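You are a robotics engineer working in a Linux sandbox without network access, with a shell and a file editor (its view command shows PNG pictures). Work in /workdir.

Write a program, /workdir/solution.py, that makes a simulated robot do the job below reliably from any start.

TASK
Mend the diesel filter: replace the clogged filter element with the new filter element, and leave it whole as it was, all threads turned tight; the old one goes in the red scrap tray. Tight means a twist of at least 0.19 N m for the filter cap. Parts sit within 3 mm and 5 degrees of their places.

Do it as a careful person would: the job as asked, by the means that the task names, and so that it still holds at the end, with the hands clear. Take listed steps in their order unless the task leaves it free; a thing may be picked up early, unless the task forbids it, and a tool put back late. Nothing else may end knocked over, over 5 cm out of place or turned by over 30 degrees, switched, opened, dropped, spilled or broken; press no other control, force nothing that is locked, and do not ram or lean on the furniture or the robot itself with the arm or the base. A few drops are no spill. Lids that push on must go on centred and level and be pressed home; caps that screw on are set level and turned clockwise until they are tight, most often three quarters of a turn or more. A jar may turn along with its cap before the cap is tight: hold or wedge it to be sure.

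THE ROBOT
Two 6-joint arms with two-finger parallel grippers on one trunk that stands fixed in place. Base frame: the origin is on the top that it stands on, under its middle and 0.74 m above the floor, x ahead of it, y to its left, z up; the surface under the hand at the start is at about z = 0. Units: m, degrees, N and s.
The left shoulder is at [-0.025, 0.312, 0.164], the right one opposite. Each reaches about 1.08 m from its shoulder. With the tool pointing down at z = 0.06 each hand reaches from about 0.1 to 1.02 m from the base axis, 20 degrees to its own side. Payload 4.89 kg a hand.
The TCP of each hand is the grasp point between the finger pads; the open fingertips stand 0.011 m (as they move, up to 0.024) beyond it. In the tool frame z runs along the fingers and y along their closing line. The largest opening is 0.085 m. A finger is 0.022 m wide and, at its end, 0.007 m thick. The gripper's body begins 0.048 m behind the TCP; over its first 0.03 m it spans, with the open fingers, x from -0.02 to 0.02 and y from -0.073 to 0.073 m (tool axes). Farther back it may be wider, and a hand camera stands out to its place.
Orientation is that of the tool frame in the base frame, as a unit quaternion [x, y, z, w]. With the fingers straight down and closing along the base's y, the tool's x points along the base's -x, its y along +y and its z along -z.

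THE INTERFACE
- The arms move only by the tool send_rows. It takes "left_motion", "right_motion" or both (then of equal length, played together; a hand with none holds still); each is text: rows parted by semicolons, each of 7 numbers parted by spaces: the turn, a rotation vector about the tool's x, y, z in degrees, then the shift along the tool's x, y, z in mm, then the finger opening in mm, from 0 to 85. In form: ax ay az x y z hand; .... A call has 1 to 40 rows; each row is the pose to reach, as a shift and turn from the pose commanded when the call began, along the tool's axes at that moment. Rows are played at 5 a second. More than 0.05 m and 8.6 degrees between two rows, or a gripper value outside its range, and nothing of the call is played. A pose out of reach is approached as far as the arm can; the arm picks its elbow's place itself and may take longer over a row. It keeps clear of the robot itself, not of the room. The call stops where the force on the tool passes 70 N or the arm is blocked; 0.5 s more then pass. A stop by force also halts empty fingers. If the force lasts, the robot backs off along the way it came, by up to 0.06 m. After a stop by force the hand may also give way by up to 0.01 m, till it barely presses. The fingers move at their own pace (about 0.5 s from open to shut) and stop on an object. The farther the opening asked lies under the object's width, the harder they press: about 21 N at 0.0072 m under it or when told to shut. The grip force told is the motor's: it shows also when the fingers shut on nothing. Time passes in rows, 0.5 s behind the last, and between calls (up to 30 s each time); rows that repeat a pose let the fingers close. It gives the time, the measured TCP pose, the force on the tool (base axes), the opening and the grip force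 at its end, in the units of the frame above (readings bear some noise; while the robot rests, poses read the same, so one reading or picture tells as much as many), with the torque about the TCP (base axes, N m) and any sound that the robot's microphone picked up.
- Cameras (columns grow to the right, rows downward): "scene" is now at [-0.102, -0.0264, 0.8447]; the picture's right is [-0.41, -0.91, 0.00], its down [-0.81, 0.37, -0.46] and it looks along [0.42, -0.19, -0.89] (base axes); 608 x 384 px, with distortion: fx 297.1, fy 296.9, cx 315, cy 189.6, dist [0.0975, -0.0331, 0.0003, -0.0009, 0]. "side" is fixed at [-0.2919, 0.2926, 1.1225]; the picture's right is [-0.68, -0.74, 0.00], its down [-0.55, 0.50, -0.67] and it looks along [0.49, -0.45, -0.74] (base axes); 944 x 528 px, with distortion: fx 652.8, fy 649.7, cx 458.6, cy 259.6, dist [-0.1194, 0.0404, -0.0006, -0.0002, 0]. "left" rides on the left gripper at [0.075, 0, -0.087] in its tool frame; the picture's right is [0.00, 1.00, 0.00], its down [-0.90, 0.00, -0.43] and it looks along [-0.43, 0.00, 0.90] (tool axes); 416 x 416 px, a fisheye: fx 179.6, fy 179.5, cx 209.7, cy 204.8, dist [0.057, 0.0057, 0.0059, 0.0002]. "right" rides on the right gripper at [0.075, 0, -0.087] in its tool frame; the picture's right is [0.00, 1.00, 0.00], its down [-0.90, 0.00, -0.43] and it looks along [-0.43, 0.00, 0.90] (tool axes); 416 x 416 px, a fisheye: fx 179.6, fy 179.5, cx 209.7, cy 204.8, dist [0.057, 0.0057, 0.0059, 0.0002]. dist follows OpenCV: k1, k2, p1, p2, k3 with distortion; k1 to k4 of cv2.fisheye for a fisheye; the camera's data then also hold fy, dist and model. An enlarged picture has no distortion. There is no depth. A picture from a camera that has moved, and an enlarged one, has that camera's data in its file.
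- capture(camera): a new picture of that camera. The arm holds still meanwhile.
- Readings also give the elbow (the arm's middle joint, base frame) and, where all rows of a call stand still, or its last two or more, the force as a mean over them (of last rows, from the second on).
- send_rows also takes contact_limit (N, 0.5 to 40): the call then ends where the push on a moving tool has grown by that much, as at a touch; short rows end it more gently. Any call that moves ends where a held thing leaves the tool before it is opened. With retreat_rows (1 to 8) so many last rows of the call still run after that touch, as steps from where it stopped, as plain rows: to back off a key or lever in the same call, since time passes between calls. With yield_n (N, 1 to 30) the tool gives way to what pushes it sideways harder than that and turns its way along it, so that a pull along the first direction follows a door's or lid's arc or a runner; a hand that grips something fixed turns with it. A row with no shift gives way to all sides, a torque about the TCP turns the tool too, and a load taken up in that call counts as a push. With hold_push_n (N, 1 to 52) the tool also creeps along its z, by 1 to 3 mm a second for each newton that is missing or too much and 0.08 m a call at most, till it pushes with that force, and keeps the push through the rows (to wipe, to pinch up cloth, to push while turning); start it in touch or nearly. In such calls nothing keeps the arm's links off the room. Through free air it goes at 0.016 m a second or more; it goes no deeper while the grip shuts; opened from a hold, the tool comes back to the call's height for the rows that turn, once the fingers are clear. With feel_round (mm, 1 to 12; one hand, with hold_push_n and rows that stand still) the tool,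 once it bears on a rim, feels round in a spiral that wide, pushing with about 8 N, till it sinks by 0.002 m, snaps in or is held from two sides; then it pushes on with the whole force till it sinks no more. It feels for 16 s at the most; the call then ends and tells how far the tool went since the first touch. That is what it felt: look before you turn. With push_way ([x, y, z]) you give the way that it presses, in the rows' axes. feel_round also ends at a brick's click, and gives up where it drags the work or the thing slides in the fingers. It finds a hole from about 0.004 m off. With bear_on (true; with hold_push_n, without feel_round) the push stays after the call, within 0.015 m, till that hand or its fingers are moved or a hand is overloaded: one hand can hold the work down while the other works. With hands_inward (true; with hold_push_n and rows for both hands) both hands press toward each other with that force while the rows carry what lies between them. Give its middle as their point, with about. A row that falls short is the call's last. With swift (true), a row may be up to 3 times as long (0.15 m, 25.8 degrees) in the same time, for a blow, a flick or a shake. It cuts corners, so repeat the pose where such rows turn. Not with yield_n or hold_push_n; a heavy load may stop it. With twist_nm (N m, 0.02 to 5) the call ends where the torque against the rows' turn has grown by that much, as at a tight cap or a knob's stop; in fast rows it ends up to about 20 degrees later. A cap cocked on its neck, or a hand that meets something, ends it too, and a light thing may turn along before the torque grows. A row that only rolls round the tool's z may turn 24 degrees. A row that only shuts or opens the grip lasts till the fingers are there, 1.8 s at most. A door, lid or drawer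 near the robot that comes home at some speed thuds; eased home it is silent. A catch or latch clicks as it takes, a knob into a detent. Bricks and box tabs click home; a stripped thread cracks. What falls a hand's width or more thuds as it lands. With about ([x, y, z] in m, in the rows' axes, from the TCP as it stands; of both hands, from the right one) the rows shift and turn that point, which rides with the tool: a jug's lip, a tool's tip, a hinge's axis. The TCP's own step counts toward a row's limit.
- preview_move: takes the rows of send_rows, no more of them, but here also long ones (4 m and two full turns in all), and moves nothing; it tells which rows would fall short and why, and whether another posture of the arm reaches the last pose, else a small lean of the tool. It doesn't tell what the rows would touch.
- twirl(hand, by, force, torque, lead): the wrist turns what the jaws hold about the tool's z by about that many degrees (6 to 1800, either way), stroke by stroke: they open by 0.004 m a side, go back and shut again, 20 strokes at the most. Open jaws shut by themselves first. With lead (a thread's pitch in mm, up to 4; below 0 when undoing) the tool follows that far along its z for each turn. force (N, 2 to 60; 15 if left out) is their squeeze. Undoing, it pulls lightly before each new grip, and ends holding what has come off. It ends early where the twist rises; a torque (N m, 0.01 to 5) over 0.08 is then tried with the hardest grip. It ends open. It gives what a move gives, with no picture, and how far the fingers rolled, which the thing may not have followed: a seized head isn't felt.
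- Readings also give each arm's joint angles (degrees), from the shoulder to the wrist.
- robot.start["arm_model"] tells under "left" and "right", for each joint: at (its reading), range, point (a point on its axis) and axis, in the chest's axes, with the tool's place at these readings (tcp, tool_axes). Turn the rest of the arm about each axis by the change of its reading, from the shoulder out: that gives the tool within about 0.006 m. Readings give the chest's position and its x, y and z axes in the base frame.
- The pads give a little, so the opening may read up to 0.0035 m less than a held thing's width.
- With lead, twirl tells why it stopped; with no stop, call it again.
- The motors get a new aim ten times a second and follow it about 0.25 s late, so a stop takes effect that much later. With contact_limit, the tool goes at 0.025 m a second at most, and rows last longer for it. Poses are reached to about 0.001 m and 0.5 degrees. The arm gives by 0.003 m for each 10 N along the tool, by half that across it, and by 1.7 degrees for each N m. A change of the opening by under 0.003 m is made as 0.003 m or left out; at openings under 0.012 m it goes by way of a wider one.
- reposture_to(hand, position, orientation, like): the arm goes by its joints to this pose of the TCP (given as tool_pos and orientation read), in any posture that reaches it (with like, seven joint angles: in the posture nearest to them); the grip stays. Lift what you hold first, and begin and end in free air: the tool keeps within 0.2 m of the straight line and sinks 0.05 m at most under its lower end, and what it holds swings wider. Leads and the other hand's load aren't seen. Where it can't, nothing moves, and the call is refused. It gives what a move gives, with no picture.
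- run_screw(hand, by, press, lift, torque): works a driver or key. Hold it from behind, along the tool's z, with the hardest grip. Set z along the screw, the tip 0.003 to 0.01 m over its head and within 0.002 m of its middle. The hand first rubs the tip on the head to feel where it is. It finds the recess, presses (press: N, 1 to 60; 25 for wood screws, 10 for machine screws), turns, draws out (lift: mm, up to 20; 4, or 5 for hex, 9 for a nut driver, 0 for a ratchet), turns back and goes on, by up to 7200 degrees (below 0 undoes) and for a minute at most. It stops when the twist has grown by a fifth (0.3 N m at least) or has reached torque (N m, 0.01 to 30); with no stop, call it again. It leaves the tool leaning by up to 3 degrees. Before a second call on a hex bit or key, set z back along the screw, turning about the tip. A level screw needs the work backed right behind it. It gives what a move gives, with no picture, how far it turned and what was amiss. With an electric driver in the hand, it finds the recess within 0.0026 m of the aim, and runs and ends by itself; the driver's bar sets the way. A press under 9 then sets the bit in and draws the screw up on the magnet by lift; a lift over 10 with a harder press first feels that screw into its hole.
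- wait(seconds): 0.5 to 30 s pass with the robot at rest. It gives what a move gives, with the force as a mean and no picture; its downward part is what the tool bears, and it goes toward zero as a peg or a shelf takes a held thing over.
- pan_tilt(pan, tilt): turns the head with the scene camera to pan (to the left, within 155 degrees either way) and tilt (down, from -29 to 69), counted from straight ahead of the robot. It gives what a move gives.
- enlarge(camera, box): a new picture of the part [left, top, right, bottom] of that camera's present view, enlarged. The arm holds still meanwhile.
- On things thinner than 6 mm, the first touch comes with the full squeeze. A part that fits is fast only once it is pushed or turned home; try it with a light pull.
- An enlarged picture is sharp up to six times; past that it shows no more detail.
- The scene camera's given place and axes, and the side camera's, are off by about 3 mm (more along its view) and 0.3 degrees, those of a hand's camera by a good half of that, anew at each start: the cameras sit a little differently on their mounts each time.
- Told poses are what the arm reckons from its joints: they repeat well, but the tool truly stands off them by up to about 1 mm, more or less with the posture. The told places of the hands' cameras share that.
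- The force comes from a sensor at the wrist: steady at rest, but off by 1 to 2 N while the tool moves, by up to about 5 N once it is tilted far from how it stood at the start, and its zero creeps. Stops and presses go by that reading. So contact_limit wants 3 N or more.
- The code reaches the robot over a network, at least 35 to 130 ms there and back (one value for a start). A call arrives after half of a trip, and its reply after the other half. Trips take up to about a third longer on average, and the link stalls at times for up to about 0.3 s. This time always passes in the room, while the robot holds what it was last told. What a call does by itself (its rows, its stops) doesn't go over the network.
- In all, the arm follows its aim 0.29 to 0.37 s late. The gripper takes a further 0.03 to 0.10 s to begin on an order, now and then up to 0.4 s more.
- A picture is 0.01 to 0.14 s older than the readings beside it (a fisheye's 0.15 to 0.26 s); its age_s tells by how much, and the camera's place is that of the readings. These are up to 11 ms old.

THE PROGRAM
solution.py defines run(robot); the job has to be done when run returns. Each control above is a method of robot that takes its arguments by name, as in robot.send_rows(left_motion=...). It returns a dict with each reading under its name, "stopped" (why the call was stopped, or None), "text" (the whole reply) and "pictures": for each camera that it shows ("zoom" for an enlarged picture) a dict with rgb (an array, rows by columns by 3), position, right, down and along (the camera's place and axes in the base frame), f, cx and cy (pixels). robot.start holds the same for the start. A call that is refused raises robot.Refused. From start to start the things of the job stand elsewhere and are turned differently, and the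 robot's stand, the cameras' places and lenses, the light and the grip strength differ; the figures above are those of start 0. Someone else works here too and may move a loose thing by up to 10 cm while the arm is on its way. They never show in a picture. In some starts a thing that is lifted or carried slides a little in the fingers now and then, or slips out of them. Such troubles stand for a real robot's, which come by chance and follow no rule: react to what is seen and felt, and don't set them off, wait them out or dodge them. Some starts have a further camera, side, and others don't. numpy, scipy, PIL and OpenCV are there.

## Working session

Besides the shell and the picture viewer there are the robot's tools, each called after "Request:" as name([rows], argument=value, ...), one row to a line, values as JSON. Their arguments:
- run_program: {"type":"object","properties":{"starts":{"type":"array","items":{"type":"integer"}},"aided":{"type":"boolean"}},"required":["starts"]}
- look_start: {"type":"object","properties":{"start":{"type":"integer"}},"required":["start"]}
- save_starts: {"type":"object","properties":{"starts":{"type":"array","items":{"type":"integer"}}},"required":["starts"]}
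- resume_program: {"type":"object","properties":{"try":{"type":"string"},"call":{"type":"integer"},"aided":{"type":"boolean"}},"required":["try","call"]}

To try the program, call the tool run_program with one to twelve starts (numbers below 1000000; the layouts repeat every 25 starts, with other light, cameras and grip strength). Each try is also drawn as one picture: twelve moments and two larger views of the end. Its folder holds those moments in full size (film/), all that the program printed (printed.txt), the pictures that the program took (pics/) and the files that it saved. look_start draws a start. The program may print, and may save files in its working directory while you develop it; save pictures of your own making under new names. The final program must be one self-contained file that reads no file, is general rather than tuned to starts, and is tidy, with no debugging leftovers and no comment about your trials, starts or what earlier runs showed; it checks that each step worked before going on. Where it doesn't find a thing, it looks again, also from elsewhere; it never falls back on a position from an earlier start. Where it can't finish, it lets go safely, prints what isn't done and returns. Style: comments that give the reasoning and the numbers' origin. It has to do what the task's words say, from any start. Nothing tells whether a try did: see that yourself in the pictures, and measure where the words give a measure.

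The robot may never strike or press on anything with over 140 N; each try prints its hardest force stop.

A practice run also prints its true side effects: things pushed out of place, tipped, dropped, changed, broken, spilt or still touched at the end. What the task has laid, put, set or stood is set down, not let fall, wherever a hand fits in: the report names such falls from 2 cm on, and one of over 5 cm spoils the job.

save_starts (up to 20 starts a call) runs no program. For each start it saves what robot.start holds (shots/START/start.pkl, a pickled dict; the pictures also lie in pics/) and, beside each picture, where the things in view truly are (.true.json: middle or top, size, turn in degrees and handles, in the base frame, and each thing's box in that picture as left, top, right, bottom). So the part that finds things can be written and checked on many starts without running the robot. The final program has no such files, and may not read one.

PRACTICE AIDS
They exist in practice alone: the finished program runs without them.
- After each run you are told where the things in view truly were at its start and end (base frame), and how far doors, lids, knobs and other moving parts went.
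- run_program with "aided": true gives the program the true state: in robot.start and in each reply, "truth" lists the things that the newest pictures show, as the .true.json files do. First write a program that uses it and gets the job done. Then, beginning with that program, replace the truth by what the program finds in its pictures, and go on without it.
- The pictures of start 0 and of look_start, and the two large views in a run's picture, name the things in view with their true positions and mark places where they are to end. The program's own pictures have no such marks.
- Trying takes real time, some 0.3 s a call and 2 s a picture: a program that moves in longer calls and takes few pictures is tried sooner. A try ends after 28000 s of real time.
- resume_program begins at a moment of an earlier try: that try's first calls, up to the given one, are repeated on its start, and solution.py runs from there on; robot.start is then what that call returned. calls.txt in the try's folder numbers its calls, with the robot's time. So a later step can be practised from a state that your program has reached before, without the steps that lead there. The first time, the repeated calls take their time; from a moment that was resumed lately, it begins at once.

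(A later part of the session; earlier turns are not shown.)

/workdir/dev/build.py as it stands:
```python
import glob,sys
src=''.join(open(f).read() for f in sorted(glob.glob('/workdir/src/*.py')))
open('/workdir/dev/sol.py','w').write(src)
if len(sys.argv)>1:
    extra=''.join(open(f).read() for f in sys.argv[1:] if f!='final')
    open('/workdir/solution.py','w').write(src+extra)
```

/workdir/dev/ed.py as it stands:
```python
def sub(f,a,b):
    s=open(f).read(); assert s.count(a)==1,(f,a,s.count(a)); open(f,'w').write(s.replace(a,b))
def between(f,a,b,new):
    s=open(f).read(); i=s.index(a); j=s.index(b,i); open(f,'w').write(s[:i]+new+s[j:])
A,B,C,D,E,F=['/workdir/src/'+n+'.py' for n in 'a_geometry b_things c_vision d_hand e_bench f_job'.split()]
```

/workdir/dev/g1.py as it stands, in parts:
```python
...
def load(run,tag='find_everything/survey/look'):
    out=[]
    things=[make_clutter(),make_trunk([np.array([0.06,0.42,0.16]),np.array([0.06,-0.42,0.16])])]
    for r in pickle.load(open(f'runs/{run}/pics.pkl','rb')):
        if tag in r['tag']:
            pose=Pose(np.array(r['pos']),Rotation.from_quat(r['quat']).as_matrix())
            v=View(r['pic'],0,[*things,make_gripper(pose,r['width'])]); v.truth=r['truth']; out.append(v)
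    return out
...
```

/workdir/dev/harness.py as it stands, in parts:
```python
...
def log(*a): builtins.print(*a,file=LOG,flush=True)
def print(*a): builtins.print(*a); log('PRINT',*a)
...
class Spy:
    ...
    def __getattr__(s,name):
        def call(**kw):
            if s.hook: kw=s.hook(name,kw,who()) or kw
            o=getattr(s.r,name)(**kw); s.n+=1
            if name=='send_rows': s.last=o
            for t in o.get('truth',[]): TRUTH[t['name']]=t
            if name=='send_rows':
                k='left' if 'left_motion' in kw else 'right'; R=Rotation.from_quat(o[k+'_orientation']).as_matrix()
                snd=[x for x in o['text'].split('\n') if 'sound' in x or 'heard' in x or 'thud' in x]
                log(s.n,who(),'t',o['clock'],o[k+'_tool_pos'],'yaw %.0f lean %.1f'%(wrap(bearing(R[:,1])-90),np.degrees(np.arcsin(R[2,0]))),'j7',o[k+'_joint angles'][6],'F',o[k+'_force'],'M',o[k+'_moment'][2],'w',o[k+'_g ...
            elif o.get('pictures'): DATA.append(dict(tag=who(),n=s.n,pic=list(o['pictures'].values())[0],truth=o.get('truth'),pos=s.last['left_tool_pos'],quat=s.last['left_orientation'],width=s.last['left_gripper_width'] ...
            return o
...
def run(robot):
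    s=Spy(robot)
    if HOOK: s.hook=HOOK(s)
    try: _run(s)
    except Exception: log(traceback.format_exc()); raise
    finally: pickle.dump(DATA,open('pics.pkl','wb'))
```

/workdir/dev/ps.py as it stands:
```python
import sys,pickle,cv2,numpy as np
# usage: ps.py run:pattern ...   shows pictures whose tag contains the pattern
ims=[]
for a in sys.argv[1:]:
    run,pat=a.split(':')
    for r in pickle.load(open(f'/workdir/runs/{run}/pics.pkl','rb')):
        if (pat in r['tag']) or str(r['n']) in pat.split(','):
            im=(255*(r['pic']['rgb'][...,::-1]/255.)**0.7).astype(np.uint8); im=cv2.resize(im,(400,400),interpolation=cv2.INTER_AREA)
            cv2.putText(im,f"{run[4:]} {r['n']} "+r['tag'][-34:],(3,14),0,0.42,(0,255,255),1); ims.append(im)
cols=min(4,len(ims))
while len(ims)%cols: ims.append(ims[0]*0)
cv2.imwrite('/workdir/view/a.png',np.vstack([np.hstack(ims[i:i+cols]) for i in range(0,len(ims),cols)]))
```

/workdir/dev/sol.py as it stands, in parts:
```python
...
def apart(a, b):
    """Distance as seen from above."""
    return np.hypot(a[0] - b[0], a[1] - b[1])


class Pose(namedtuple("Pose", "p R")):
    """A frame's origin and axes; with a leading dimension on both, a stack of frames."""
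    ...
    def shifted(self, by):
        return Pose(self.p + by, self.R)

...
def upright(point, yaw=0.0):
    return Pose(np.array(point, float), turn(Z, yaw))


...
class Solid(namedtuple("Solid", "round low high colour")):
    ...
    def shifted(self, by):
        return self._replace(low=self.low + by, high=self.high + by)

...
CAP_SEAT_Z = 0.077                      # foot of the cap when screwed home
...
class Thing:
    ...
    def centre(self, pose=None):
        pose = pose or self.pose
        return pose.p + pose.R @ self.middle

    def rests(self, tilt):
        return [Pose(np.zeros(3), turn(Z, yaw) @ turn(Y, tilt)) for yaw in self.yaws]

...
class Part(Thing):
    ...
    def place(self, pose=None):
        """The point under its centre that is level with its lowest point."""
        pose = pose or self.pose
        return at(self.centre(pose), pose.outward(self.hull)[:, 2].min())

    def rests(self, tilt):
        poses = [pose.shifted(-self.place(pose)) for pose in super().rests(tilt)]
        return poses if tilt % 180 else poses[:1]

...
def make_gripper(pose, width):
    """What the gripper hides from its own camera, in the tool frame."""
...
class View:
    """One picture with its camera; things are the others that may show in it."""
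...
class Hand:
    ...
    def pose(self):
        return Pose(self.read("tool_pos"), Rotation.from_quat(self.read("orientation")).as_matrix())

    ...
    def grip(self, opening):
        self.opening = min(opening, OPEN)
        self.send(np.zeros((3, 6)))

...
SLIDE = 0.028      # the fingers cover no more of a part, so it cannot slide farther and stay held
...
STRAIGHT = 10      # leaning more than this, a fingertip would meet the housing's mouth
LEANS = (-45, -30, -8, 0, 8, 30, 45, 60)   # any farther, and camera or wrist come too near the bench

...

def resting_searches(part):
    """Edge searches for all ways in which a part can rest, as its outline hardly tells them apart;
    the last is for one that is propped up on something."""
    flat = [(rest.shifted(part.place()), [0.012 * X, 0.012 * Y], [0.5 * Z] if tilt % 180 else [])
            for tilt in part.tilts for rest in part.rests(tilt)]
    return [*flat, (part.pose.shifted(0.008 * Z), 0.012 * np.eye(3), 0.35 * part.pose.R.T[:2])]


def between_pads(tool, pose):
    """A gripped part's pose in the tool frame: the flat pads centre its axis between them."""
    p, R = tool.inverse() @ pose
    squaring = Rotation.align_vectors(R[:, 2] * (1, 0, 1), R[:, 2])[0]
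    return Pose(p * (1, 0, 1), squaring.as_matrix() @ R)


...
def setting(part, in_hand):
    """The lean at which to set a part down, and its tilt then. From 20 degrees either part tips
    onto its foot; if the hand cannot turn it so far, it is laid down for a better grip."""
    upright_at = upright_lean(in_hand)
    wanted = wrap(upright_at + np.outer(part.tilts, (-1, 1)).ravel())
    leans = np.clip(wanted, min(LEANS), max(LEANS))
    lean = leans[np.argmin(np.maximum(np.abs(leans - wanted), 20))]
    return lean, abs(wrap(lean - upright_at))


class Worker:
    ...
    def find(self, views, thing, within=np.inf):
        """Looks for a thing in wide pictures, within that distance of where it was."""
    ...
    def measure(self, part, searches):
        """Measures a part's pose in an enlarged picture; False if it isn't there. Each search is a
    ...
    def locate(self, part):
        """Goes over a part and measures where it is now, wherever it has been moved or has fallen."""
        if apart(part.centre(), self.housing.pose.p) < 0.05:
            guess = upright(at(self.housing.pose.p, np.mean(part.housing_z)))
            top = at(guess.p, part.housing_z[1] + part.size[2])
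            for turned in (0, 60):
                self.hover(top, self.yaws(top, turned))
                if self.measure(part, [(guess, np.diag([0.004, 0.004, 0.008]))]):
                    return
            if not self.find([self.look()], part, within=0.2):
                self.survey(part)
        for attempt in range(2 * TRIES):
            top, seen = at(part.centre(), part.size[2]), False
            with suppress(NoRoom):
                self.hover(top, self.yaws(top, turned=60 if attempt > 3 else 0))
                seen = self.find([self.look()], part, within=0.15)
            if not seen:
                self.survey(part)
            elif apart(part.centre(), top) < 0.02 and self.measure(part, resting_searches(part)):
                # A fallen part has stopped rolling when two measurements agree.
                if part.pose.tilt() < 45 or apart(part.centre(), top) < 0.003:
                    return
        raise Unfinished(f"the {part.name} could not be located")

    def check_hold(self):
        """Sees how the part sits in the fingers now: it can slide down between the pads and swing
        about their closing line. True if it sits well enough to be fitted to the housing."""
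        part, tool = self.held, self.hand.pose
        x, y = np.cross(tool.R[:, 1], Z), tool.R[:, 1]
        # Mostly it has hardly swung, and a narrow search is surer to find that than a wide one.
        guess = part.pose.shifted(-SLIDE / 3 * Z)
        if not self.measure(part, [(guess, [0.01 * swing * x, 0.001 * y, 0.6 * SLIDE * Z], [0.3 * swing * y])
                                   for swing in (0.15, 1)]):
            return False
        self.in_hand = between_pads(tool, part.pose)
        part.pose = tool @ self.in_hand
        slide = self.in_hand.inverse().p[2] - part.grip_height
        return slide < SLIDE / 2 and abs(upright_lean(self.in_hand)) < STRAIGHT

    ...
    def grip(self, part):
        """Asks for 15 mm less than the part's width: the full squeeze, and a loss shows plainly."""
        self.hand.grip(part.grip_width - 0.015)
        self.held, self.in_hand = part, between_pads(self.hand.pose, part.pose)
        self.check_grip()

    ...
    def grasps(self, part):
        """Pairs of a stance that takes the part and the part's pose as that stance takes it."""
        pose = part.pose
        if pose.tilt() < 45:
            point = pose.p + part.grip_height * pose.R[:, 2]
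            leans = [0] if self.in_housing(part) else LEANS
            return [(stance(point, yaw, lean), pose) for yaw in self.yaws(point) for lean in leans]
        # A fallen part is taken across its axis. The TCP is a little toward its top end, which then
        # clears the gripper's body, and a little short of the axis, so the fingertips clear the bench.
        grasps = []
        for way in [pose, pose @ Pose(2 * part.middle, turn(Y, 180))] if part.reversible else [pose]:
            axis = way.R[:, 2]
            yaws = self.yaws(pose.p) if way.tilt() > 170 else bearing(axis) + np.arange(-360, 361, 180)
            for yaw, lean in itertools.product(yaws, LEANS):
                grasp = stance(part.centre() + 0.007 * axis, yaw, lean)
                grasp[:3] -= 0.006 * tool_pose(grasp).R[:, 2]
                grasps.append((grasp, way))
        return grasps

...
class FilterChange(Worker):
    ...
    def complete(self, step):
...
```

Request:
run_program(starts=[10,1,5,9,13,14,15,16,19,26,27,28], aided=true)

```text
start 10: the program ran to its end; ended at 221 s after 93 calls; force stops 0; side effects: df old was dropped, not set down; picture: runs/031_start10/film.png
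truly, at the start (base frame, m): new filter element middle [0.381, 0.193, 0.043], turned 125.0 degrees; filter cap middle [0.31, -0.08, 0.111], turned -90.0 degrees; red scrap tray top [0.347, -0.271, 0.004], turned -124.0 degrees; leaflet middle [0.624, -0.068, 0.133], turned -97.0 degrees; scrap tray middle [0.347, -0.271, 0.013], turned -124.0 degrees; brake cleaner can middle [0.69, 0.47, 0.108], turned -112.0 degrees
truly, at the end (base frame, m): new filter element middle [0.381, 0.193, 0.043], turned 125.0 degrees; filter cap middle [0.3, 0.09, 0.034], turned 34.0 degrees; clogged filter element middle [0.33, -0.159, 0.058], turned -99.0 degrees; red scrap tray top [0.347, -0.271, 0.004], turned -124.0 degrees; scrap tray middle [0.347, -0.271, 0.013], turned -124.0 degrees; leaflet middle [0.624, -0.068, 0.133], turned -97.0 degrees
INJECTED in scrap_old_element/carry_over/travel
Trying again: the clogged element is not in the fingers.
Stopped: the clogged element could not be located. Not done: putting the clogged element in the scrap tray; fitting the new element; screwing the cap tight; taking the hand away.

start 1: the program ran to its end; ended at 427 s after 209 calls; force stops 0; side effects: none; picture: runs/031_start1/film.png
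truly, at the start (base frame, m): new filter element middle [0.249, 0.074, 0.043], turned -17.0 degrees; filter cap middle [0.31, -0.08, 0.111], turned -90.0 degrees; red scrap tray top [0.424, -0.291, 0.004], turned -100.0 degrees; leaflet middle [0.617, -0.003, 0.133], turned -88.0 degrees; scrap tray middle [0.424, -0.291, 0.013], turned -100.0 degrees; sealed diesel additive bottle middle [0.7, -0.58, 0.11], turned -70.0 degrees; silicone can middle [0.88, -0.45, 0.108], turned 69.0 degrees
truly, at the end (base frame, m): new filter element middle [0.311, -0.08, 0.073], turned 33.0 degrees; filter cap middle [0.31, -0.08, 0.111], turned 26.0 degrees; clogged filter element middle [0.424, -0.295, 0.047], turned -96.0 degrees; red scrap tray top [0.424, -0.291, 0.004], turned -100.0 degrees; leaflet middle [0.617, -0.003, 0.133], turned -88.0 degrees
INJECTED in fit_new_element/fit/put/carry_over/travel
Trying again: the new element is not in the fingers.
The cap is home, tightened with 0.60 N m.
The filter is mended.

start 5: the program ran to its end; ended at 484 s after 226 calls; force stops 0; side effects: df old was dropped, not set down; picture: runs/031_start5/film.png
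truly, at the start (base frame, m): new filter element middle [0.089, -0.033, 0.043], turned -173.0 degrees; filter cap middle [0.31, -0.08, 0.111], turned -90.0 degrees; red scrap tray top [0.209, -0.284, 0.004], turned -82.0 degrees; leaflet middle [0.598, -0.06, 0.133], turned -100.0 degrees; sealed diesel additive bottle middle [0.7, -0.58, 0.11], turned -70.0 degrees; scrap tray middle [0.209, -0.284, 0.013], turned -82.0 degrees
truly, at the end (base frame, m): new filter element middle [0.311, -0.08, 0.073], turned -174.0 degrees; filter cap middle [0.31, -0.08, 0.111], turned 28.0 degrees; clogged filter element middle [0.206, -0.272, 0.047], turned 41.0 degrees; red scrap tray top [0.206, -0.278, 0.004], turned -81.0 degrees; leaflet middle [0.598, -0.06, 0.133], turned -100.0 degrees
INJECTED in scrap_old_element/carry_over/travel
Trying again: the clogged element is not in the fingers.
The cap is home, tightened with 0.55 N m.
The filter is mended.

start 9: the program ran to its end; ended at 510 s after 253 calls; force stops 0; side effects: none; picture: runs/031_start9/film.png
truly, at the start (base frame, m): new filter element middle [0.243, -0.046, 0.043], turned 33.0 degrees; filter cap middle [0.31, -0.18, 0.111], turned -90.0 degrees; red scrap tray top [0.225, -0.421, 0.004], turned -86.0 degrees; scrap tray middle [0.225, -0.421, 0.013], turned -86.0 degrees; leaflet middle [0.608, -0.273, 0.133], turned -89.0 degrees; sealed diesel additive bottle middle [0.7, -0.68, 0.11], turned -70.0 degrees
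truly, at the end (base frame, m): new filter element middle [0.309, -0.18, 0.073], turned 34.0 degrees; filter cap middle [0.31, -0.18, 0.111], turned 30.0 degrees; clogged filter element middle [0.237, -0.418, 0.047], turned -159.0 degrees; red scrap tray top [0.225, -0.422, 0.004], turned -86.0 degrees
INJECTED in scrap_old_element/carry_over/travel
Trying again: the clogged element is not in the fingers.
Trying again: the fingers did not get round the clogged element.
Trying again: the clogged element is not in the fingers.
Trying again: the new element is not in the fingers.
The cap is home, tightened with 0.47 N m.
The filter is mended.

start 13: the program ran to its end; ended at 449 s after 231 calls; force stops 0; side effects: none; picture: runs/031_start13/film.png
truly, at the start (base frame, m): new filter element middle [0.125, -0.093, 0.043], turned -161.0 degrees; filter cap middle [0.31, -0.08, 0.111], turned -90.0 degrees; red scrap tray top [0.4, -0.31, 0.004], turned -100.0 degrees; scrap tray middle [0.4, -0.31, 0.013], turned -100.0 degrees; leaflet middle [0.638, -0.172, 0.133], turned -94.0 degrees; sealed diesel additive bottle middle [0.7, -0.58, 0.11], turned -70.0 degrees
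truly, at the end (base frame, m): new filter element middle [0.31, -0.08, 0.073], turned -21.0 degrees; filter cap middle [0.31, -0.08, 0.111], turned 19.0 degrees; clogged filter element middle [0.4, -0.316, 0.047], turned -97.0 degrees; red scrap tray top [0.4, -0.31, 0.004], turned -100.0 degrees
Trying again: the new element is not in the fingers.
INJECTED in fit_new_element/fit/put/travel
Trying again: the new element is not in the fingers.
Trying again: the new element is not in the fingers.
Trying again: the new element is not in the fingers.
Trying again: the new element is not in the fingers.
The cap is home, tightened with 0.46 N m.
The filter is mended.

start 14: the program ran to its end; ended at 387 s after 190 calls; force stops 0; side effects: none; picture: runs/031_start14/film.png
truly, at the start (base frame, m): new filter element middle [0.298, -0.009, 0.043], turned 109.0 degrees; filter cap middle [0.31, -0.18, 0.111], turned -90.0 degrees; red scrap tray top [0.168, -0.27, 0.004], turned -65.0 degrees; sealed diesel additive bottle middle [0.7, -0.68, 0.11], turned -70.0 degrees; leaflet middle [0.526, -0.269, 0.133], turned -99.0 degrees; silicone can middle [0.88, -0.55, 0.108], turned 69.0 degrees
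truly, at the end (base frame, m): new filter element middle [0.31, -0.18, 0.073], turned 123.0 degrees; filter cap middle [0.31, -0.18, 0.111], turned 35.0 degrees; clogged filter element middle [0.179, -0.249, 0.047], turned -103.0 degrees; red scrap tray top [0.168, -0.27, 0.004], turned -65.0 degrees
INJECTED in fit_new_element/fit/put/carry_over/travel
Trying again: the new element is not in the fingers.
The cap is home, tightened with 0.55 N m.
The filter is mended.

start 15: the program ran to its end; ended at 335 s after 175 calls; force stops 0; side effects: none; picture: runs/031_start15/film.png
truly, at the start (base frame, m): new filter element middle [0.207, 0.155, 0.043], turned -126.0 degrees; filter cap middle [0.31, -0.08, 0.111], turned -90.0 degrees; red scrap tray top [0.403, -0.272, 0.004], turned -56.0 degrees; leaflet middle [0.647, -0.125, 0.133], turned -93.0 degrees; sealed diesel additive bottle middle [0.7, -0.58, 0.11], turned -70.0 degrees; scrap tray middle [0.403, -0.272, 0.013], turned -56.0 degrees; silicone can middle [0.88, -0.45, 0.108], turned 69.0 degrees; leaflet middle [0.941, 0.07, 0.133], turned 90.0 degrees
truly, at the end (base frame, m): new filter element middle [0.31, -0.081, 0.073], turned -127.0 degrees; filter cap middle [0.31, -0.08, 0.111], turned 30.0 degrees; clogged filter element middle [0.403, -0.275, 0.047], turned -93.0 degrees; red scrap tray top [0.403, -0.272, 0.004], turned -56.0 degrees; leaflet middle [0.647, -0.125, 0.133], turned -93.0 degrees
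INJECTED in scrap_old_element/carry_over/travel
Trying again: the clogged element is not in the fingers.
The cap is home, tightened with 0.63 N m.
The filter is mended.

start 16: the program ran to its end; ended at 394 s after 199 calls; force stops 0; side effects: none; picture: runs/031_start16/film.png
truly, at the start (base frame, m): new filter element middle [0.205, -0.148, 0.043], turned 150.0 degrees; filter cap middle [0.31, -0.18, 0.111], turned -90.0 degrees; red scrap tray top [0.286, -0.436, 0.004], turned -64.0 degrees; scrap tray middle [0.286, -0.436, 0.013], turned -64.0 degrees; leaflet middle [0.493, -0.302, 0.133], turned -92.0 degrees; sealed diesel additive bottle middle [0.7, -0.68, 0.11], turned -70.0 degrees
truly, at the end (base frame, m): new filter element middle [0.31, -0.18, 0.073], turned -17.0 degrees; filter cap middle [0.31, -0.18, 0.111], turned 27.0 degrees; clogged filter element middle [0.287, -0.438, 0.047], turned -101.0 degrees; red scrap tray top [0.286, -0.436, 0.004], turned -64.0 degrees
INJECTED in fit_new_element/fit/put/travel
Trying again: the new element is not in the fingers.
The cap is home, tightened with 0.56 N m.
The filter is mended.

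start 19: the program ran to its end; ended at 462 s after 218 calls; force stops 0; side effects: none; picture: runs/031_start19/film.png
truly, at the start (base frame, m): new filter element middle [0.142, -0.037, 0.043], turned -135.0 degrees; filter cap middle [0.31, -0.08, 0.111], turned -90.0 degrees; red scrap tray top [0.387, -0.295, 0.004], turned -58.0 degrees; leaflet middle [0.639, 0.016, 0.133], turned -90.0 degrees; sealed diesel additive bottle middle [0.7, -0.58, 0.11], turned -70.0 degrees; scrap tray middle [0.387, -0.295, 0.013], turned -58.0 degrees
truly, at the end (base frame, m): new filter element middle [0.31, -0.08, 0.073], turned -132.0 degrees; filter cap middle [0.31, -0.08, 0.111], turned 29.0 degrees; clogged filter element middle [0.388, -0.298, 0.047], turned -97.0 degrees; red scrap tray top [0.387, -0.295, 0.004], turned -58.0 degrees; leaflet middle [0.639, 0.016, 0.133], turned -90.0 degrees
INJECTED in fit_new_element/fit/put/carry_over/travel
Trying again: the new element is not in the fingers.
The cap is home, tightened with 0.64 N m.
The filter is mended.

start 26: the program ran to its end; ended at 421 s after 205 calls; force stops 0; side effects: none; picture: runs/031_start26/film.png
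truly, at the start (base frame, m): new filter element middle [0.249, 0.074, 0.043], turned -17.0 degrees; filter cap middle [0.31, -0.08, 0.111], turned -90.0 degrees; red scrap tray top [0.424, -0.291, 0.004], turned -100.0 degrees; leaflet middle [0.617, -0.003, 0.133], turned -88.0 degrees; scrap tray middle [0.424, -0.291, 0.013], turned -100.0 degrees; sealed diesel additive bottle middle [0.7, -0.58, 0.11], turned -70.0 degrees
truly, at the end (base frame, m): new filter element middle [0.309, -0.08, 0.073], turned -27.0 degrees; filter cap middle [0.31, -0.08, 0.111], turned 25.0 degrees; clogged filter element middle [0.426, -0.294, 0.047], turned -95.0 degrees; red scrap tray top [0.424, -0.291, 0.004], turned -100.0 degrees; leaflet middle [0.617, -0.003, 0.133], turned -88.0 degrees
INJECTED in fit_new_element/fit/put/carry_over/travel
Trying again: the new element is not in the fingers.
The cap is home, tightened with 0.58 N m.
The filter is mended.

start 27: the program ran to its end; ended at 443 s after 215 calls; force stops 0; side effects: none; picture: runs/031_start27/film.png
truly, at the start (base frame, m): new filter element middle [0.227, -0.024, 0.043], turned -21.0 degrees; filter cap middle [0.31, -0.18, 0.111], turned -90.0 degrees; red scrap tray top [0.301, -0.402, 0.004], turned -58.0 degrees; sealed diesel additive bottle middle [0.7, -0.68, 0.11], turned -70.0 degrees; scrap tray middle [0.301, -0.402, 0.013], turned -58.0 degrees; leaflet middle [0.588, -0.252, 0.133], turned -71.0 degrees
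truly, at the end (base frame, m): new filter element middle [0.309, -0.18, 0.073], turned -25.0 degrees; filter cap middle [0.31, -0.18, 0.111], turned -163.0 degrees; clogged filter element middle [0.299, -0.405, 0.047], turned -105.0 degrees; red scrap tray top [0.301, -0.402, 0.004], turned -58.0 degrees
INJECTED in fit_new_element/fit/put/carry_over/travel
Trying again: the new element is not in the fingers.
Trying again: the filter cap is not in the fingers.
The cap is home, tightened with 0.52 N m.
The filter is mended.

start 28: the program ran to its end; ended at 302 s after 155 calls; force stops 0; side effects: none; picture: runs/031_start28/film.png
truly, at the start (base frame, m): new filter element middle [0.248, -0.046, 0.043], turned -21.0 degrees; filter cap middle [0.31, -0.18, 0.111], turned -90.0 degrees; red scrap tray top [0.392, -0.386, 0.004], turned -111.0 degrees; scrap tray middle [0.392, -0.386, 0.013], turned -111.0 degrees; leaflet middle [0.604, -0.23, 0.133], turned -88.0 degrees; sealed diesel additive bottle middle [0.7, -0.68, 0.11], turned -70.0 degrees
truly, at the end (base frame, m): new filter element middle [0.311, -0.181, 0.073], turned -20.0 degrees; filter cap middle [0.31, -0.18, 0.111], turned 32.0 degrees; clogged filter element middle [0.393, -0.389, 0.047], turned -94.0 degrees; red scrap tray top [0.392, -0.386, 0.004], turned -111.0 degrees
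INJECTED in fit_new_element/fit/put/travel
Trying again: the new element is not in the fingers.
The cap is home, tightened with 0.54 N m.
The filter is mended.
```

```bash
cd /workdir && grep -A60 "INJECTED" runs/031_start10/log.txt | cut -c1-190 | head -50; python3 dev/ps.py "031_start10:62,64,65,66,67,68,69,70,71,72,73,74"; grep -B2 "not in the fingers" runs/031_start13/log.txt | cut -c1-230
```

```text
PRINT INJECTED in scrap_old_element/carry_over/travel
58 scrap_old_element/carry_over/travel/go t 136.0 [0.3289, -0.1779, 0.2032] yaw 96 lean 0.2 j7 150.4 F [-0.2, 0.6, -0.2] M 0.01 w 0.0352  ['heard: thud']
PRINT Trying again: the clogged element is not in the fingers.
59 let_go/release/grip t 137.7 [0.3289, -0.1779, 0.2031] yaw 96 lean 0.2 j7 150.4 F [0.0, 0.6, -0.3] M 0.0 w 0.0852  
60 let_go/rise/go t 138.6 [0.3289, -0.1779, 0.2031] yaw 96 lean 0.2 j7 150.4 F [0.0, 0.5, -0.1] M 0.01 w 0.0852  
61 scrap_old_element/locate/hover/travel/go t 140.0 [0.3287, -0.1776, 0.1348] yaw 96 lean 0.1 j7 150.1 F [0.0, 0.5, 0.6] M 0.02 w 0.0852  
      SEARCH scrap_old_element/locate/find | clogged element 0.80 [ 0.3336 -0.1701  0.0425] tilt 0.0 err [  3.6 -11.1 -15.5] true tilt 35 0.5s
      SEARCH scrap_old_element/locate/find | clogged element 0.88 [ 0.3321 -0.1516  0.025 ] tilt 90.0 err [  2.1   7.4 -33. ] true tilt 35 1.2s
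63 scrap_old_element/locate/hover/travel/go t 142.9 [0.3324, -0.1514, 0.1354] yaw 98 lean -0.0 j7 149.8 F [0.1, -0.4, 0.1] M 0.01 w 0.0852  
      SEARCH scrap_old_element/locate/find | clogged element 0.82 [ 0.3352 -0.1709  0.0425] tilt 0.0 err [  5.2 -11.9 -15.5] true tilt 35 0.5s
      SEARCH scrap_old_element/locate/find | clogged element 0.87 [ 0.3283 -0.1555  0.025 ] tilt 90.0 err [ -1.7   3.5 -33. ] true tilt 35 1.5s
      EDGE scrap_old_element/locate/measure | clogged element 0.38 [ 0.3402 -0.145   0.0425] tilt 0.0 err [ 10.2  14.  -15.5] true tilt 35 0.5s
      EDGE scrap_old_element/locate/measure | clogged element 0.52 [ 0.3144 -0.1518  0.025 ] tilt 90.0 err [-15.6   7.2 -33. ] true tilt 35 0.3s
      EDGE scrap_old_element/locate/measure | clogged element 0.52 [ 0.3143 -0.1516  0.025 ] tilt 90.0 err [-15.7   7.4 -33. ] true tilt 35 0.4s
      EDGE scrap_old_element/locate/measure | clogged element 0.54 [ 0.3354 -0.1589  0.025 ] tilt 90.0 err [  5.4   0.1 -33. ] true tilt 35 0.3s
      EDGE scrap_old_element/locate/measure | clogged element 0.53 [ 0.326  -0.1622  0.025 ] tilt 90.0 err [ -4.   -3.2 -33. ] true tilt 35 0.3s
      EDGE scrap_old_element/locate/measure | clogged element 0.53 [ 0.3313 -0.1602  0.025 ] tilt 90.0 err [  1.3  -1.2 -33. ] true tilt 35 0.2s
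      EDGE scrap_old_element/locate/measure | clogged element 0.54 [ 0.3177 -0.1667  0.025 ] tilt 90.0 err [-12.3  -7.7 -33. ] true tilt 35 0.3s
      EDGE scrap_old_element/locate/measure | clogged element 0.58 [ 0.3218 -0.1732  0.0463] tilt 98.8 err [ -8.2 -14.2 -11.7] true tilt 35 1.0s
66 scrap_old_element/locate/hover/travel/go t 149.5 [0.3283, -0.155, 0.135] yaw 98 lean 0.1 j7 150.4 F [0.4, 0.2, 0.2] M 0.0 w 0.0852  
      SEARCH scrap_old_element/locate/find | clogged element 0.82 [ 0.3329 -0.1709  0.0425] tilt 0.0 err [  2.9 -11.9 -15.5] true tilt 35 0.6s
      SEARCH scrap_old_element/locate/find | clogged element 0.87 [ 0.3321 -0.1539  0.025 ] tilt 90.0 err [  2.1   5.1 -33. ] true tilt 35 1.6s
      EDGE scrap_old_element/locate/measure | clogged element 0.38 [ 0.3254 -0.1514  0.0425] tilt 0.0 err [ -4.6   7.6 -15.5] true tilt 35 0.5s
      EDGE scrap_old_element/locate/measure | clogged element 0.52 [ 0.3142 -0.1561  0.025 ] tilt 90.0 err [-15.8   2.9 -33. ] true tilt 35 0.4s
      EDGE scrap_old_element/locate/measure | clogged element 0.52 [ 0.3138 -0.153   0.025 ] tilt 90.0 err [-16.2   6.  -33. ] true tilt 35 0.3s
      EDGE scrap_old_element/locate/measure | clogged element 0.48 [ 0.3256 -0.159   0.025 ] tilt 90.0 err [ -4.4  -0.  -33. ] true tilt 35 0.3s
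      EDGE scrap_old_element/locate/measure | clogged element 0.51 [ 0.327  -0.1613  0.025 ] tilt 90.0 err [ -3.   -2.3 -33. ] true tilt 35 0.3s
      EDGE scrap_old_element/locate/measure | clogged element 0.52 [ 0.3373 -0.1596  0.025 ] tilt 90.0 err [  7.3  -0.6 -33. ] true tilt 35 0.3s
      EDGE scrap_old_element/locate/measure | clogged element 0.51 [ 0.317  -0.1674  0.025 ] tilt 90.0 err [-13.   -8.4 -33. ] true tilt 35 0.3s
      EDGE scrap_old_element/locate/measure | clogged element 0.63 [ 0.3311 -0.1509  0.0312] tilt 53.3 err [  1.1   8.1 -26.8] true tilt 35 1.3s
69 scrap_old_element/locate/hover/travel/go t 156.6 [0.3325, -0.1545, 0.1354] yaw 97 lean -0.0 j7 149.4 F [0.5, 0.4, 0.6] M 0.01 w 0.0852  
      SEARCH scrap_old_element/locate/find | clogged element 0.83 [ 0.336  -0.1716  0.0425] tilt 0.0 err [  6.  -12.6 -15.5] true tilt 35 0.6s
      SEARCH scrap_old_element/locate/find | clogged element 0.88 [ 0.329  -0.1547  0.025 ] tilt 90.0 err [ -1.    4.3 -33. ] true tilt 35 1.6s
      EDGE scrap_old_element/locate/measure | clogged element 0.38 [ 0.3403 -0.1448  0.0425] tilt 0.0 err [ 10.3  14.2 -15.5] true tilt 35 0.5s
      EDGE scrap_old_element/locate/measure | clogged element 0.53 [ 0.3176 -0.164   0.025 ] tilt 90.0 err [-12.4  -5.  -33. ] true tilt 35 0.4s
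      EDGE scrap_old_element/locate/measure | clogged element 0.54 [ 0.3175 -0.164   0.025 ] tilt 90.0 err [-12.5  -5.  -33. ] true tilt 35 0.4s
      EDGE scrap_old_element/locate/measure | clogged element 0.48 [ 0.3246 -0.1589  0.025 ] tilt 90.0 err [ -5.4   0.1 -33. ] true tilt 35 0.3s
      EDGE scrap_old_element/locate/measure | clogged element 0.51 [ 0.3257 -0.1619  0.025 ] tilt 90.0 err [ -4.3  -2.9 -33. ] true tilt 35 0.3s
      EDGE scrap_old_element/locate/measure | clogged element 0.51 [ 0.3362 -0.16    0.025 ] tilt 90.0 err [  6.2  -1.  -33. ] true tilt 35 0.3s
      EDGE scrap_old_element/locate/measure | clogged element 0.49 [ 0.3176 -0.1649  0.025 ] tilt 90.0 err [-12.4  -5.9 -33. ] true tilt 35 0.3s
      EDGE scrap_old_element/locate/measure | clogged element 0.51 [ 0.3351 -0.1618  0.0346] tilt 85.9 err [  5.1  -2.8 -23.4] true tilt 35 2.1s
72 scrap_old_element/locate/hover/travel/go t 166.6 [0.328, -0.154, 0.1347] yaw 28 lean -0.2 j7 80.4 F [0.6, 0.4, 0.2] M 0.0 w 0.0852  
      SEARCH scrap_old_element/locate/find | clogged element 0.66 [ 0.3182 -0.1732  0.0425] tilt 0.0 err [-11.8 -14.2 -15.5] true tilt 35 0.5s
      SEARCH scrap_old_element/locate/find | clogged element 0.75 [ 0.3491 -0.1485  0.025 ] tilt 90.0 err [ 19.1  10.5 -33. ] true tilt 35 1.5s
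74 scrap_old_element/locate/hover/travel/go t 171.4 [0.3498, -0.1488, 0.1352] yaw 89 lean -0.2 j7 139.8 F [-0.1, 0.1, 0.7] M 0.01 w 0.0852  
      SEARCH scrap_old_element/locate/find | clogged element 0.83 [ 0.3336 -0.1716  0.0425] tilt 0.0 err [  3.6 -12.6 -15.5] true tilt 35 0.6s
      SEARCH scrap_old_element/locate/find | clogged element 0.86 [ 0.3275 -0.1562  0.025 ] tilt 90.0 err [ -2.5   2.8 -33. ] true tilt 35 1.6s
76 scrap_old_element/locate/hover/travel/go t 176.4 [0.3271, -0.1563, 0.1343] yaw 27 lean 0.1 j7 80.1 F [0.6, 0.3, 0.5] M 0.01 w 0.0852  
      SEARCH scrap_old_element/locate/find | clogged element 0.67 [ 0.3136 -0.174   0.0425] tilt 0.0 err [-16.4 -15.  -15.5] true tilt 35 0.6s
      SEARCH scrap_old_element/locate/find | clogged element 0.75 [ 0.3498 -0.147   0.025 ] tilt 90.0 err [ 19.8  12.  -33. ] true tilt 35 1.5s
75 fit_new_element/fit/reach_for/grip/grip t 161.3 [0.1261, -0.0947, 0.0812] yaw 22 lean 7.9 j7 86.0 F [0.5, 0.2, 1.3] M 0.0 w 0.05  
76 fit_new_element/fit/lift/rise/go t 163.9 [0.1258, -0.0938, 0.2242] yaw 22 lean 7.6 j7 86.2 F [0.2, -0.2, 1.1] M 0.0 w 0.0352 stopped in row 11 (left hand): the held thing left the tool; the commanded pose is now the measured on
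PRINT Trying again: the new element is not in the fingers.
--
PRINT INJECTED in fit_new_element/fit/put/travel
89 fit_new_element/fit/put/travel/go t 190.1 [0.3094, -0.081, 0.2106] yaw 21 lean 7.9 j7 66.7 F [0.2, -0.4, 0.7] M 0.0 w 0.0352  
PRINT Trying again: the new element is not in the fingers.
--
109 fit_new_element/fit/reach_for/grip/grip t 235.6 [0.1859, -0.1054, 0.0301] yaw 148 lean -29.8 j7 -158.1 F [0.2, 0.0, 1.8] M 0.03 w 0.0496  
110 fit_new_element/fit/lift/rise/go t 238.5 [0.1857, -0.1059, 0.1731] yaw 148 lean -30.1 j7 -157.8 F [0.8, -0.5, 0.2] M 0.02 w 0.0348 stopped in row 11 (left hand): the held thing left the tool; the commanded pose is now the meas
PRINT Trying again: the new element is not in the fingers.
--
120 fit_new_element/fit/reach_for/grip/grip t 260.5 [0.1659, -0.0895, 0.0307] yaw 142 lean -29.8 j7 -161.5 F [1.0, -1.1, 1.5] M 0.0 w 0.0496  
121 fit_new_element/fit/lift/rise/go t 263.7 [0.1659, -0.0894, 0.1735] yaw 142 lean -29.8 j7 -161.6 F [0.3, -0.9, 0.0] M 0.0 w 0.0352 stopped in row 11 (left hand): the held thing left the tool; the commanded pose is now the measu
PRINT Trying again: the new element is not in the fingers.
--
      EDGE fit_new_element/fit/lift/check_hold/measure | new element 0.79 [ 0.1352 -0.0631  0.1848] tilt 0.3 err [ 0.2 -1.1 -0.2] true tilt 1 1.0s
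134 fit_new_element/fit/put/carry_over/travel/go t 285.7 [0.2427, -0.0742, 0.225] yaw 154 lean -8.0 j7 -152.8 F [0.0, -0.5, 0.5] M 0.0 w 0.0352 stopped in row 4 (left hand): the held thing left the tool; the commanded pose is now 
PRINT Trying again: the new element is not in the fingers.
```

View /workdir/view/a.png

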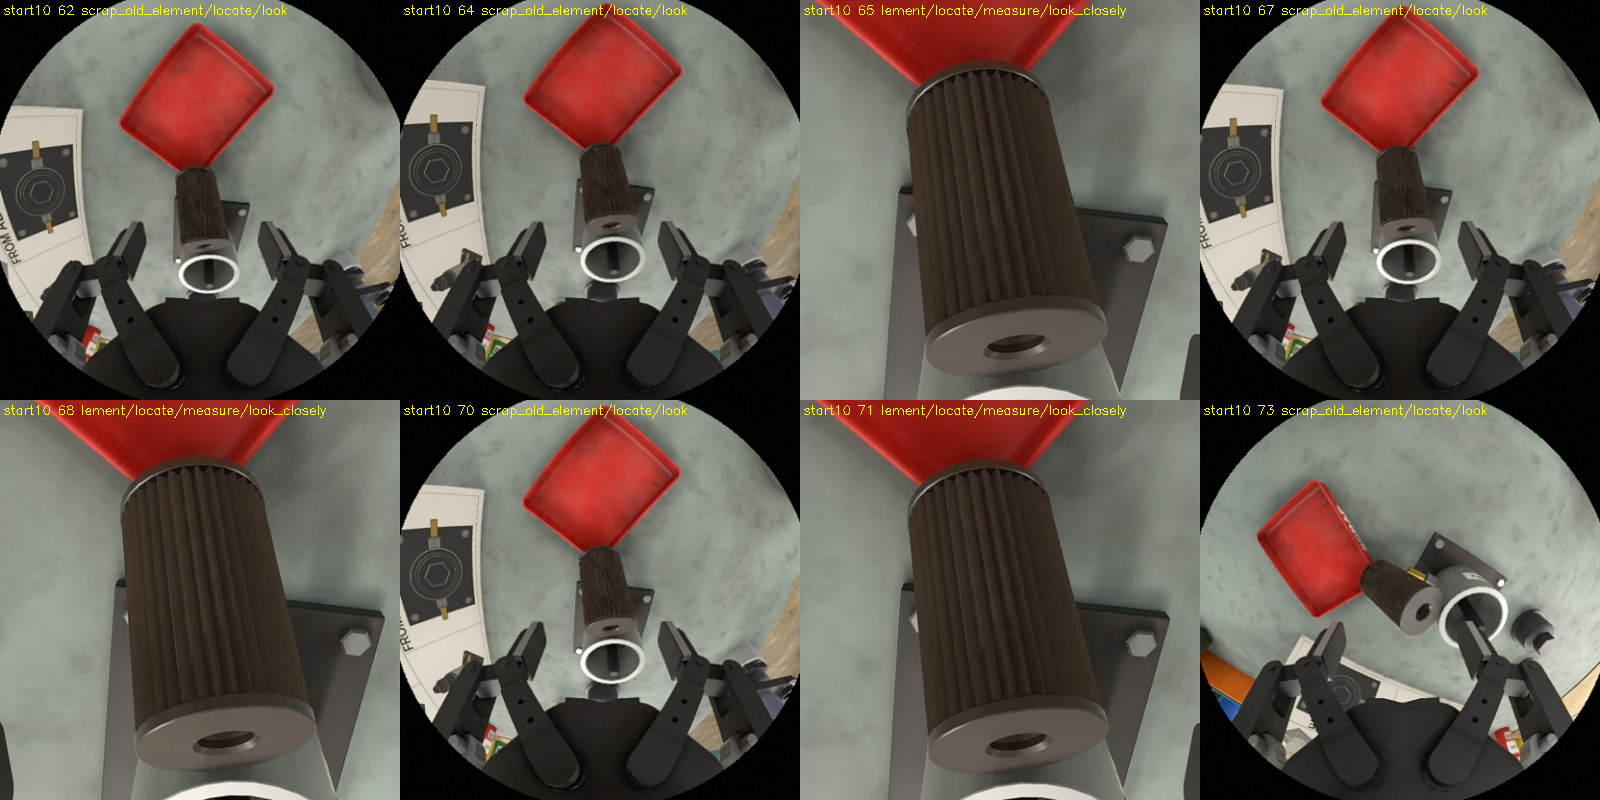

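```bash
cd /workdir && export OMP_NUM_THREADS=1 && PYTHONPATH=dev python3 - <<'EOF'
from ed import *
between(E,'def resting_searches(part):','def between_pads(','''def resting_searches(part):
    """Edge searches for all ways in which a part can rest, as its outline hardly tells them apart."""
    return [(rest.shifted(part.place()), [0.012 * X, 0.012 * Y], [0.5 * Z] if tilt % 180 else [])
            for tilt in part.tilts for rest in part.rests(tilt)]


def propped_searches(part, steeply):
    """Edge searches for a part that has one side on something else, or leans against it."""
    leaning = [rest.shifted(part.place()) for tilt in (-30, 30, -60, 60) if steeply for rest in part.rests(tilt)]
    return [(pose.shifted(0.008 * Z), 0.012 * np.eye(3), 0.35 * pose.R.T[:2]) for pose in (part.pose, *leaning)]


''')
sub(E,'''            elif apart(part.centre(), top) < 0.02 and self.measure(part, resting_searches(part)):
                # A fallen part has stopped rolling when two measurements agree.
                if part.pose.tilt() < 45 or apart(part.centre(), top) < 0.003:
                    return
''','''            elif apart(part.centre(), top) < 0.02:
                measured = self.measure(part, resting_searches(part) + propped_searches(part, steeply=attempt > 3))
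                # A fallen part has stopped rolling when two measurements agree.
                if measured and (part.pose.tilt() < STANDING or apart(part.centre(), top) < 0.003):
                    return
''')
sub(E,'''        if pose.tilt() < 45:
''','''        if pose.tilt() < STANDING:
''')
sub(E,'''LEANS = (''','''STANDING = 20      # tilted less than this, any of the parts tips onto its foot
LEANS = (''')
sub(E,'''    """The lean at which to set a part down, and its tilt then. From 20 degrees either part tips
    onto its foot; if the hand cannot turn it so far, it is laid down for a better grip."""''','''    """The lean at which to set a part down, and its tilt then. If the hand cannot turn it far
    enough to stand, it is laid down for a better grip."""''')
sub(E,'np.maximum(np.abs(leans - wanted), 20))]','np.maximum(np.abs(leans - wanted), STANDING))]')
sub(E,'''        return slide < SLIDE / 2 and''','''        return abs(slide) < SLIDE / 2 and''')
EOF
grep "SEARCH find_everything" runs/031_start10/log.txt | cut -c1-150
cat > dev/x6.py <<'EOF'

# resume helper: rebuild the job's knowledge from the earlier try's survey pictures
def run(robot):
    s=Spy(robot); first=pickle.load(open('/workdir/shots/%d/start.pkl'%START,'rb'))
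    now=robot.wait(seconds=0.5); pic=robot.capture(camera='left')['pictures']
    s.start={**first,**now,'pictures':pic}; s.last=s.start
    job=FilterChange(s); D=pickle.load(open('/workdir/runs/%s/pics.pkl'%TRY,'rb'))
    closed=replace(job.housing,solids=job.housing.solids+[q.shifted(CAP_SEAT_Z*Z) for q in job.cap.solids])
    vs=[View(r['pic'],0,[*job.things,make_gripper(Pose(np.array(r['pos']),Rotation.from_quat(r['quat']).as_matrix()),r['width'])]) for r in D[:2]]
    for t in (job.tray,job.leaflet,closed,job.new): job.find(vs,t)
    job.overview=vs; job.housing.pose=Pose(np.array(HOUSING),closed.pose.R)
    for name,p in PLACES.items(): getattr(job,name).pose=upright(p)
    job.old.fell=True
    try:
        for st in STEPS: job.complete(getattr(job,st))
    except Exception: log(traceback.format_exc()); print(traceback.format_exc()[-300:])
    finally: pickle.dump(DATA,open('pics.pkl','wb'))
EOF
cat > dev/p6.py <<'EOF'
START=10; TRY='031_start10'; HOUSING=[0.31,-0.08,0]; PLACES={'cap':[0.3,0.09,0],'old':[0.3287,-0.1776,0]}; STEPS=['scrap_old_element']
EOF
python3 dev/build.py dev/harness.py dev/x6.py dev/p6.py
```

```text
      SEARCH find_everything/survey/find | scrap tray 0.83 [ 0.3475 -0.2747  0.0125] tilt 0.0 err [ 0.5 -3.7 -0.5] true tilt 0 2.9s
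      SEARCH find_everything/survey/find | leaflet 0.79 [ 0.5995 -0.0671  0.1302] tilt 28.0  2.2s
      SEARCH find_everything/survey/find | filter housing 0.92 [ 0.3092 -0.0841  0.072 ] tilt 0.0  3.5s
      SEARCH find_everything/survey/find | new element 0.60 [0.3799 0.1874 0.0425] tilt 0.0 err [-1.1 -5.6 -0.5] true tilt 0 1.6s
      SEARCH find_everything/survey/find | new element 0.26 [ 0.7743 -0.3288  0.025 ] tilt 90.0 err [ 393.3 -521.8  -18. ] true tilt 0 5.1s
```

Request:
resume_program(try="031_start10", call=60, aided=true)

```text
start 10: the program ran to its end; ended at 286 s after 57 calls; force stops 0; side effects: none; picture: runs/032_start10/film.png
truly, at the start (base frame, m): new filter element middle [0.381, 0.193, 0.043], turned 125.0 degrees; filter cap middle [0.31, -0.08, 0.111], turned -90.0 degrees; red scrap tray top [0.347, -0.271, 0.004], turned -124.0 degrees; leaflet middle [0.624, -0.068, 0.133], turned -97.0 degrees; scrap tray middle [0.347, -0.271, 0.013], turned -124.0 degrees; brake cleaner can middle [0.69, 0.47, 0.108], turned -112.0 degrees
truly, at the end (base frame, m): new filter element middle [0.381, 0.193, 0.043], turned 125.0 degrees; filter cap middle [0.3, 0.09, 0.034], turned 34.0 degrees; clogged filter element middle [0.345, -0.273, 0.047], turned -94.0 degrees; red scrap tray top [0.348, -0.271, 0.004], turned -124.0 degrees; scrap tray middle [0.348, -0.271, 0.013], turned -124.0 degrees; leaflet middle [0.624, -0.068, 0.133], turned -97.0 degrees
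```

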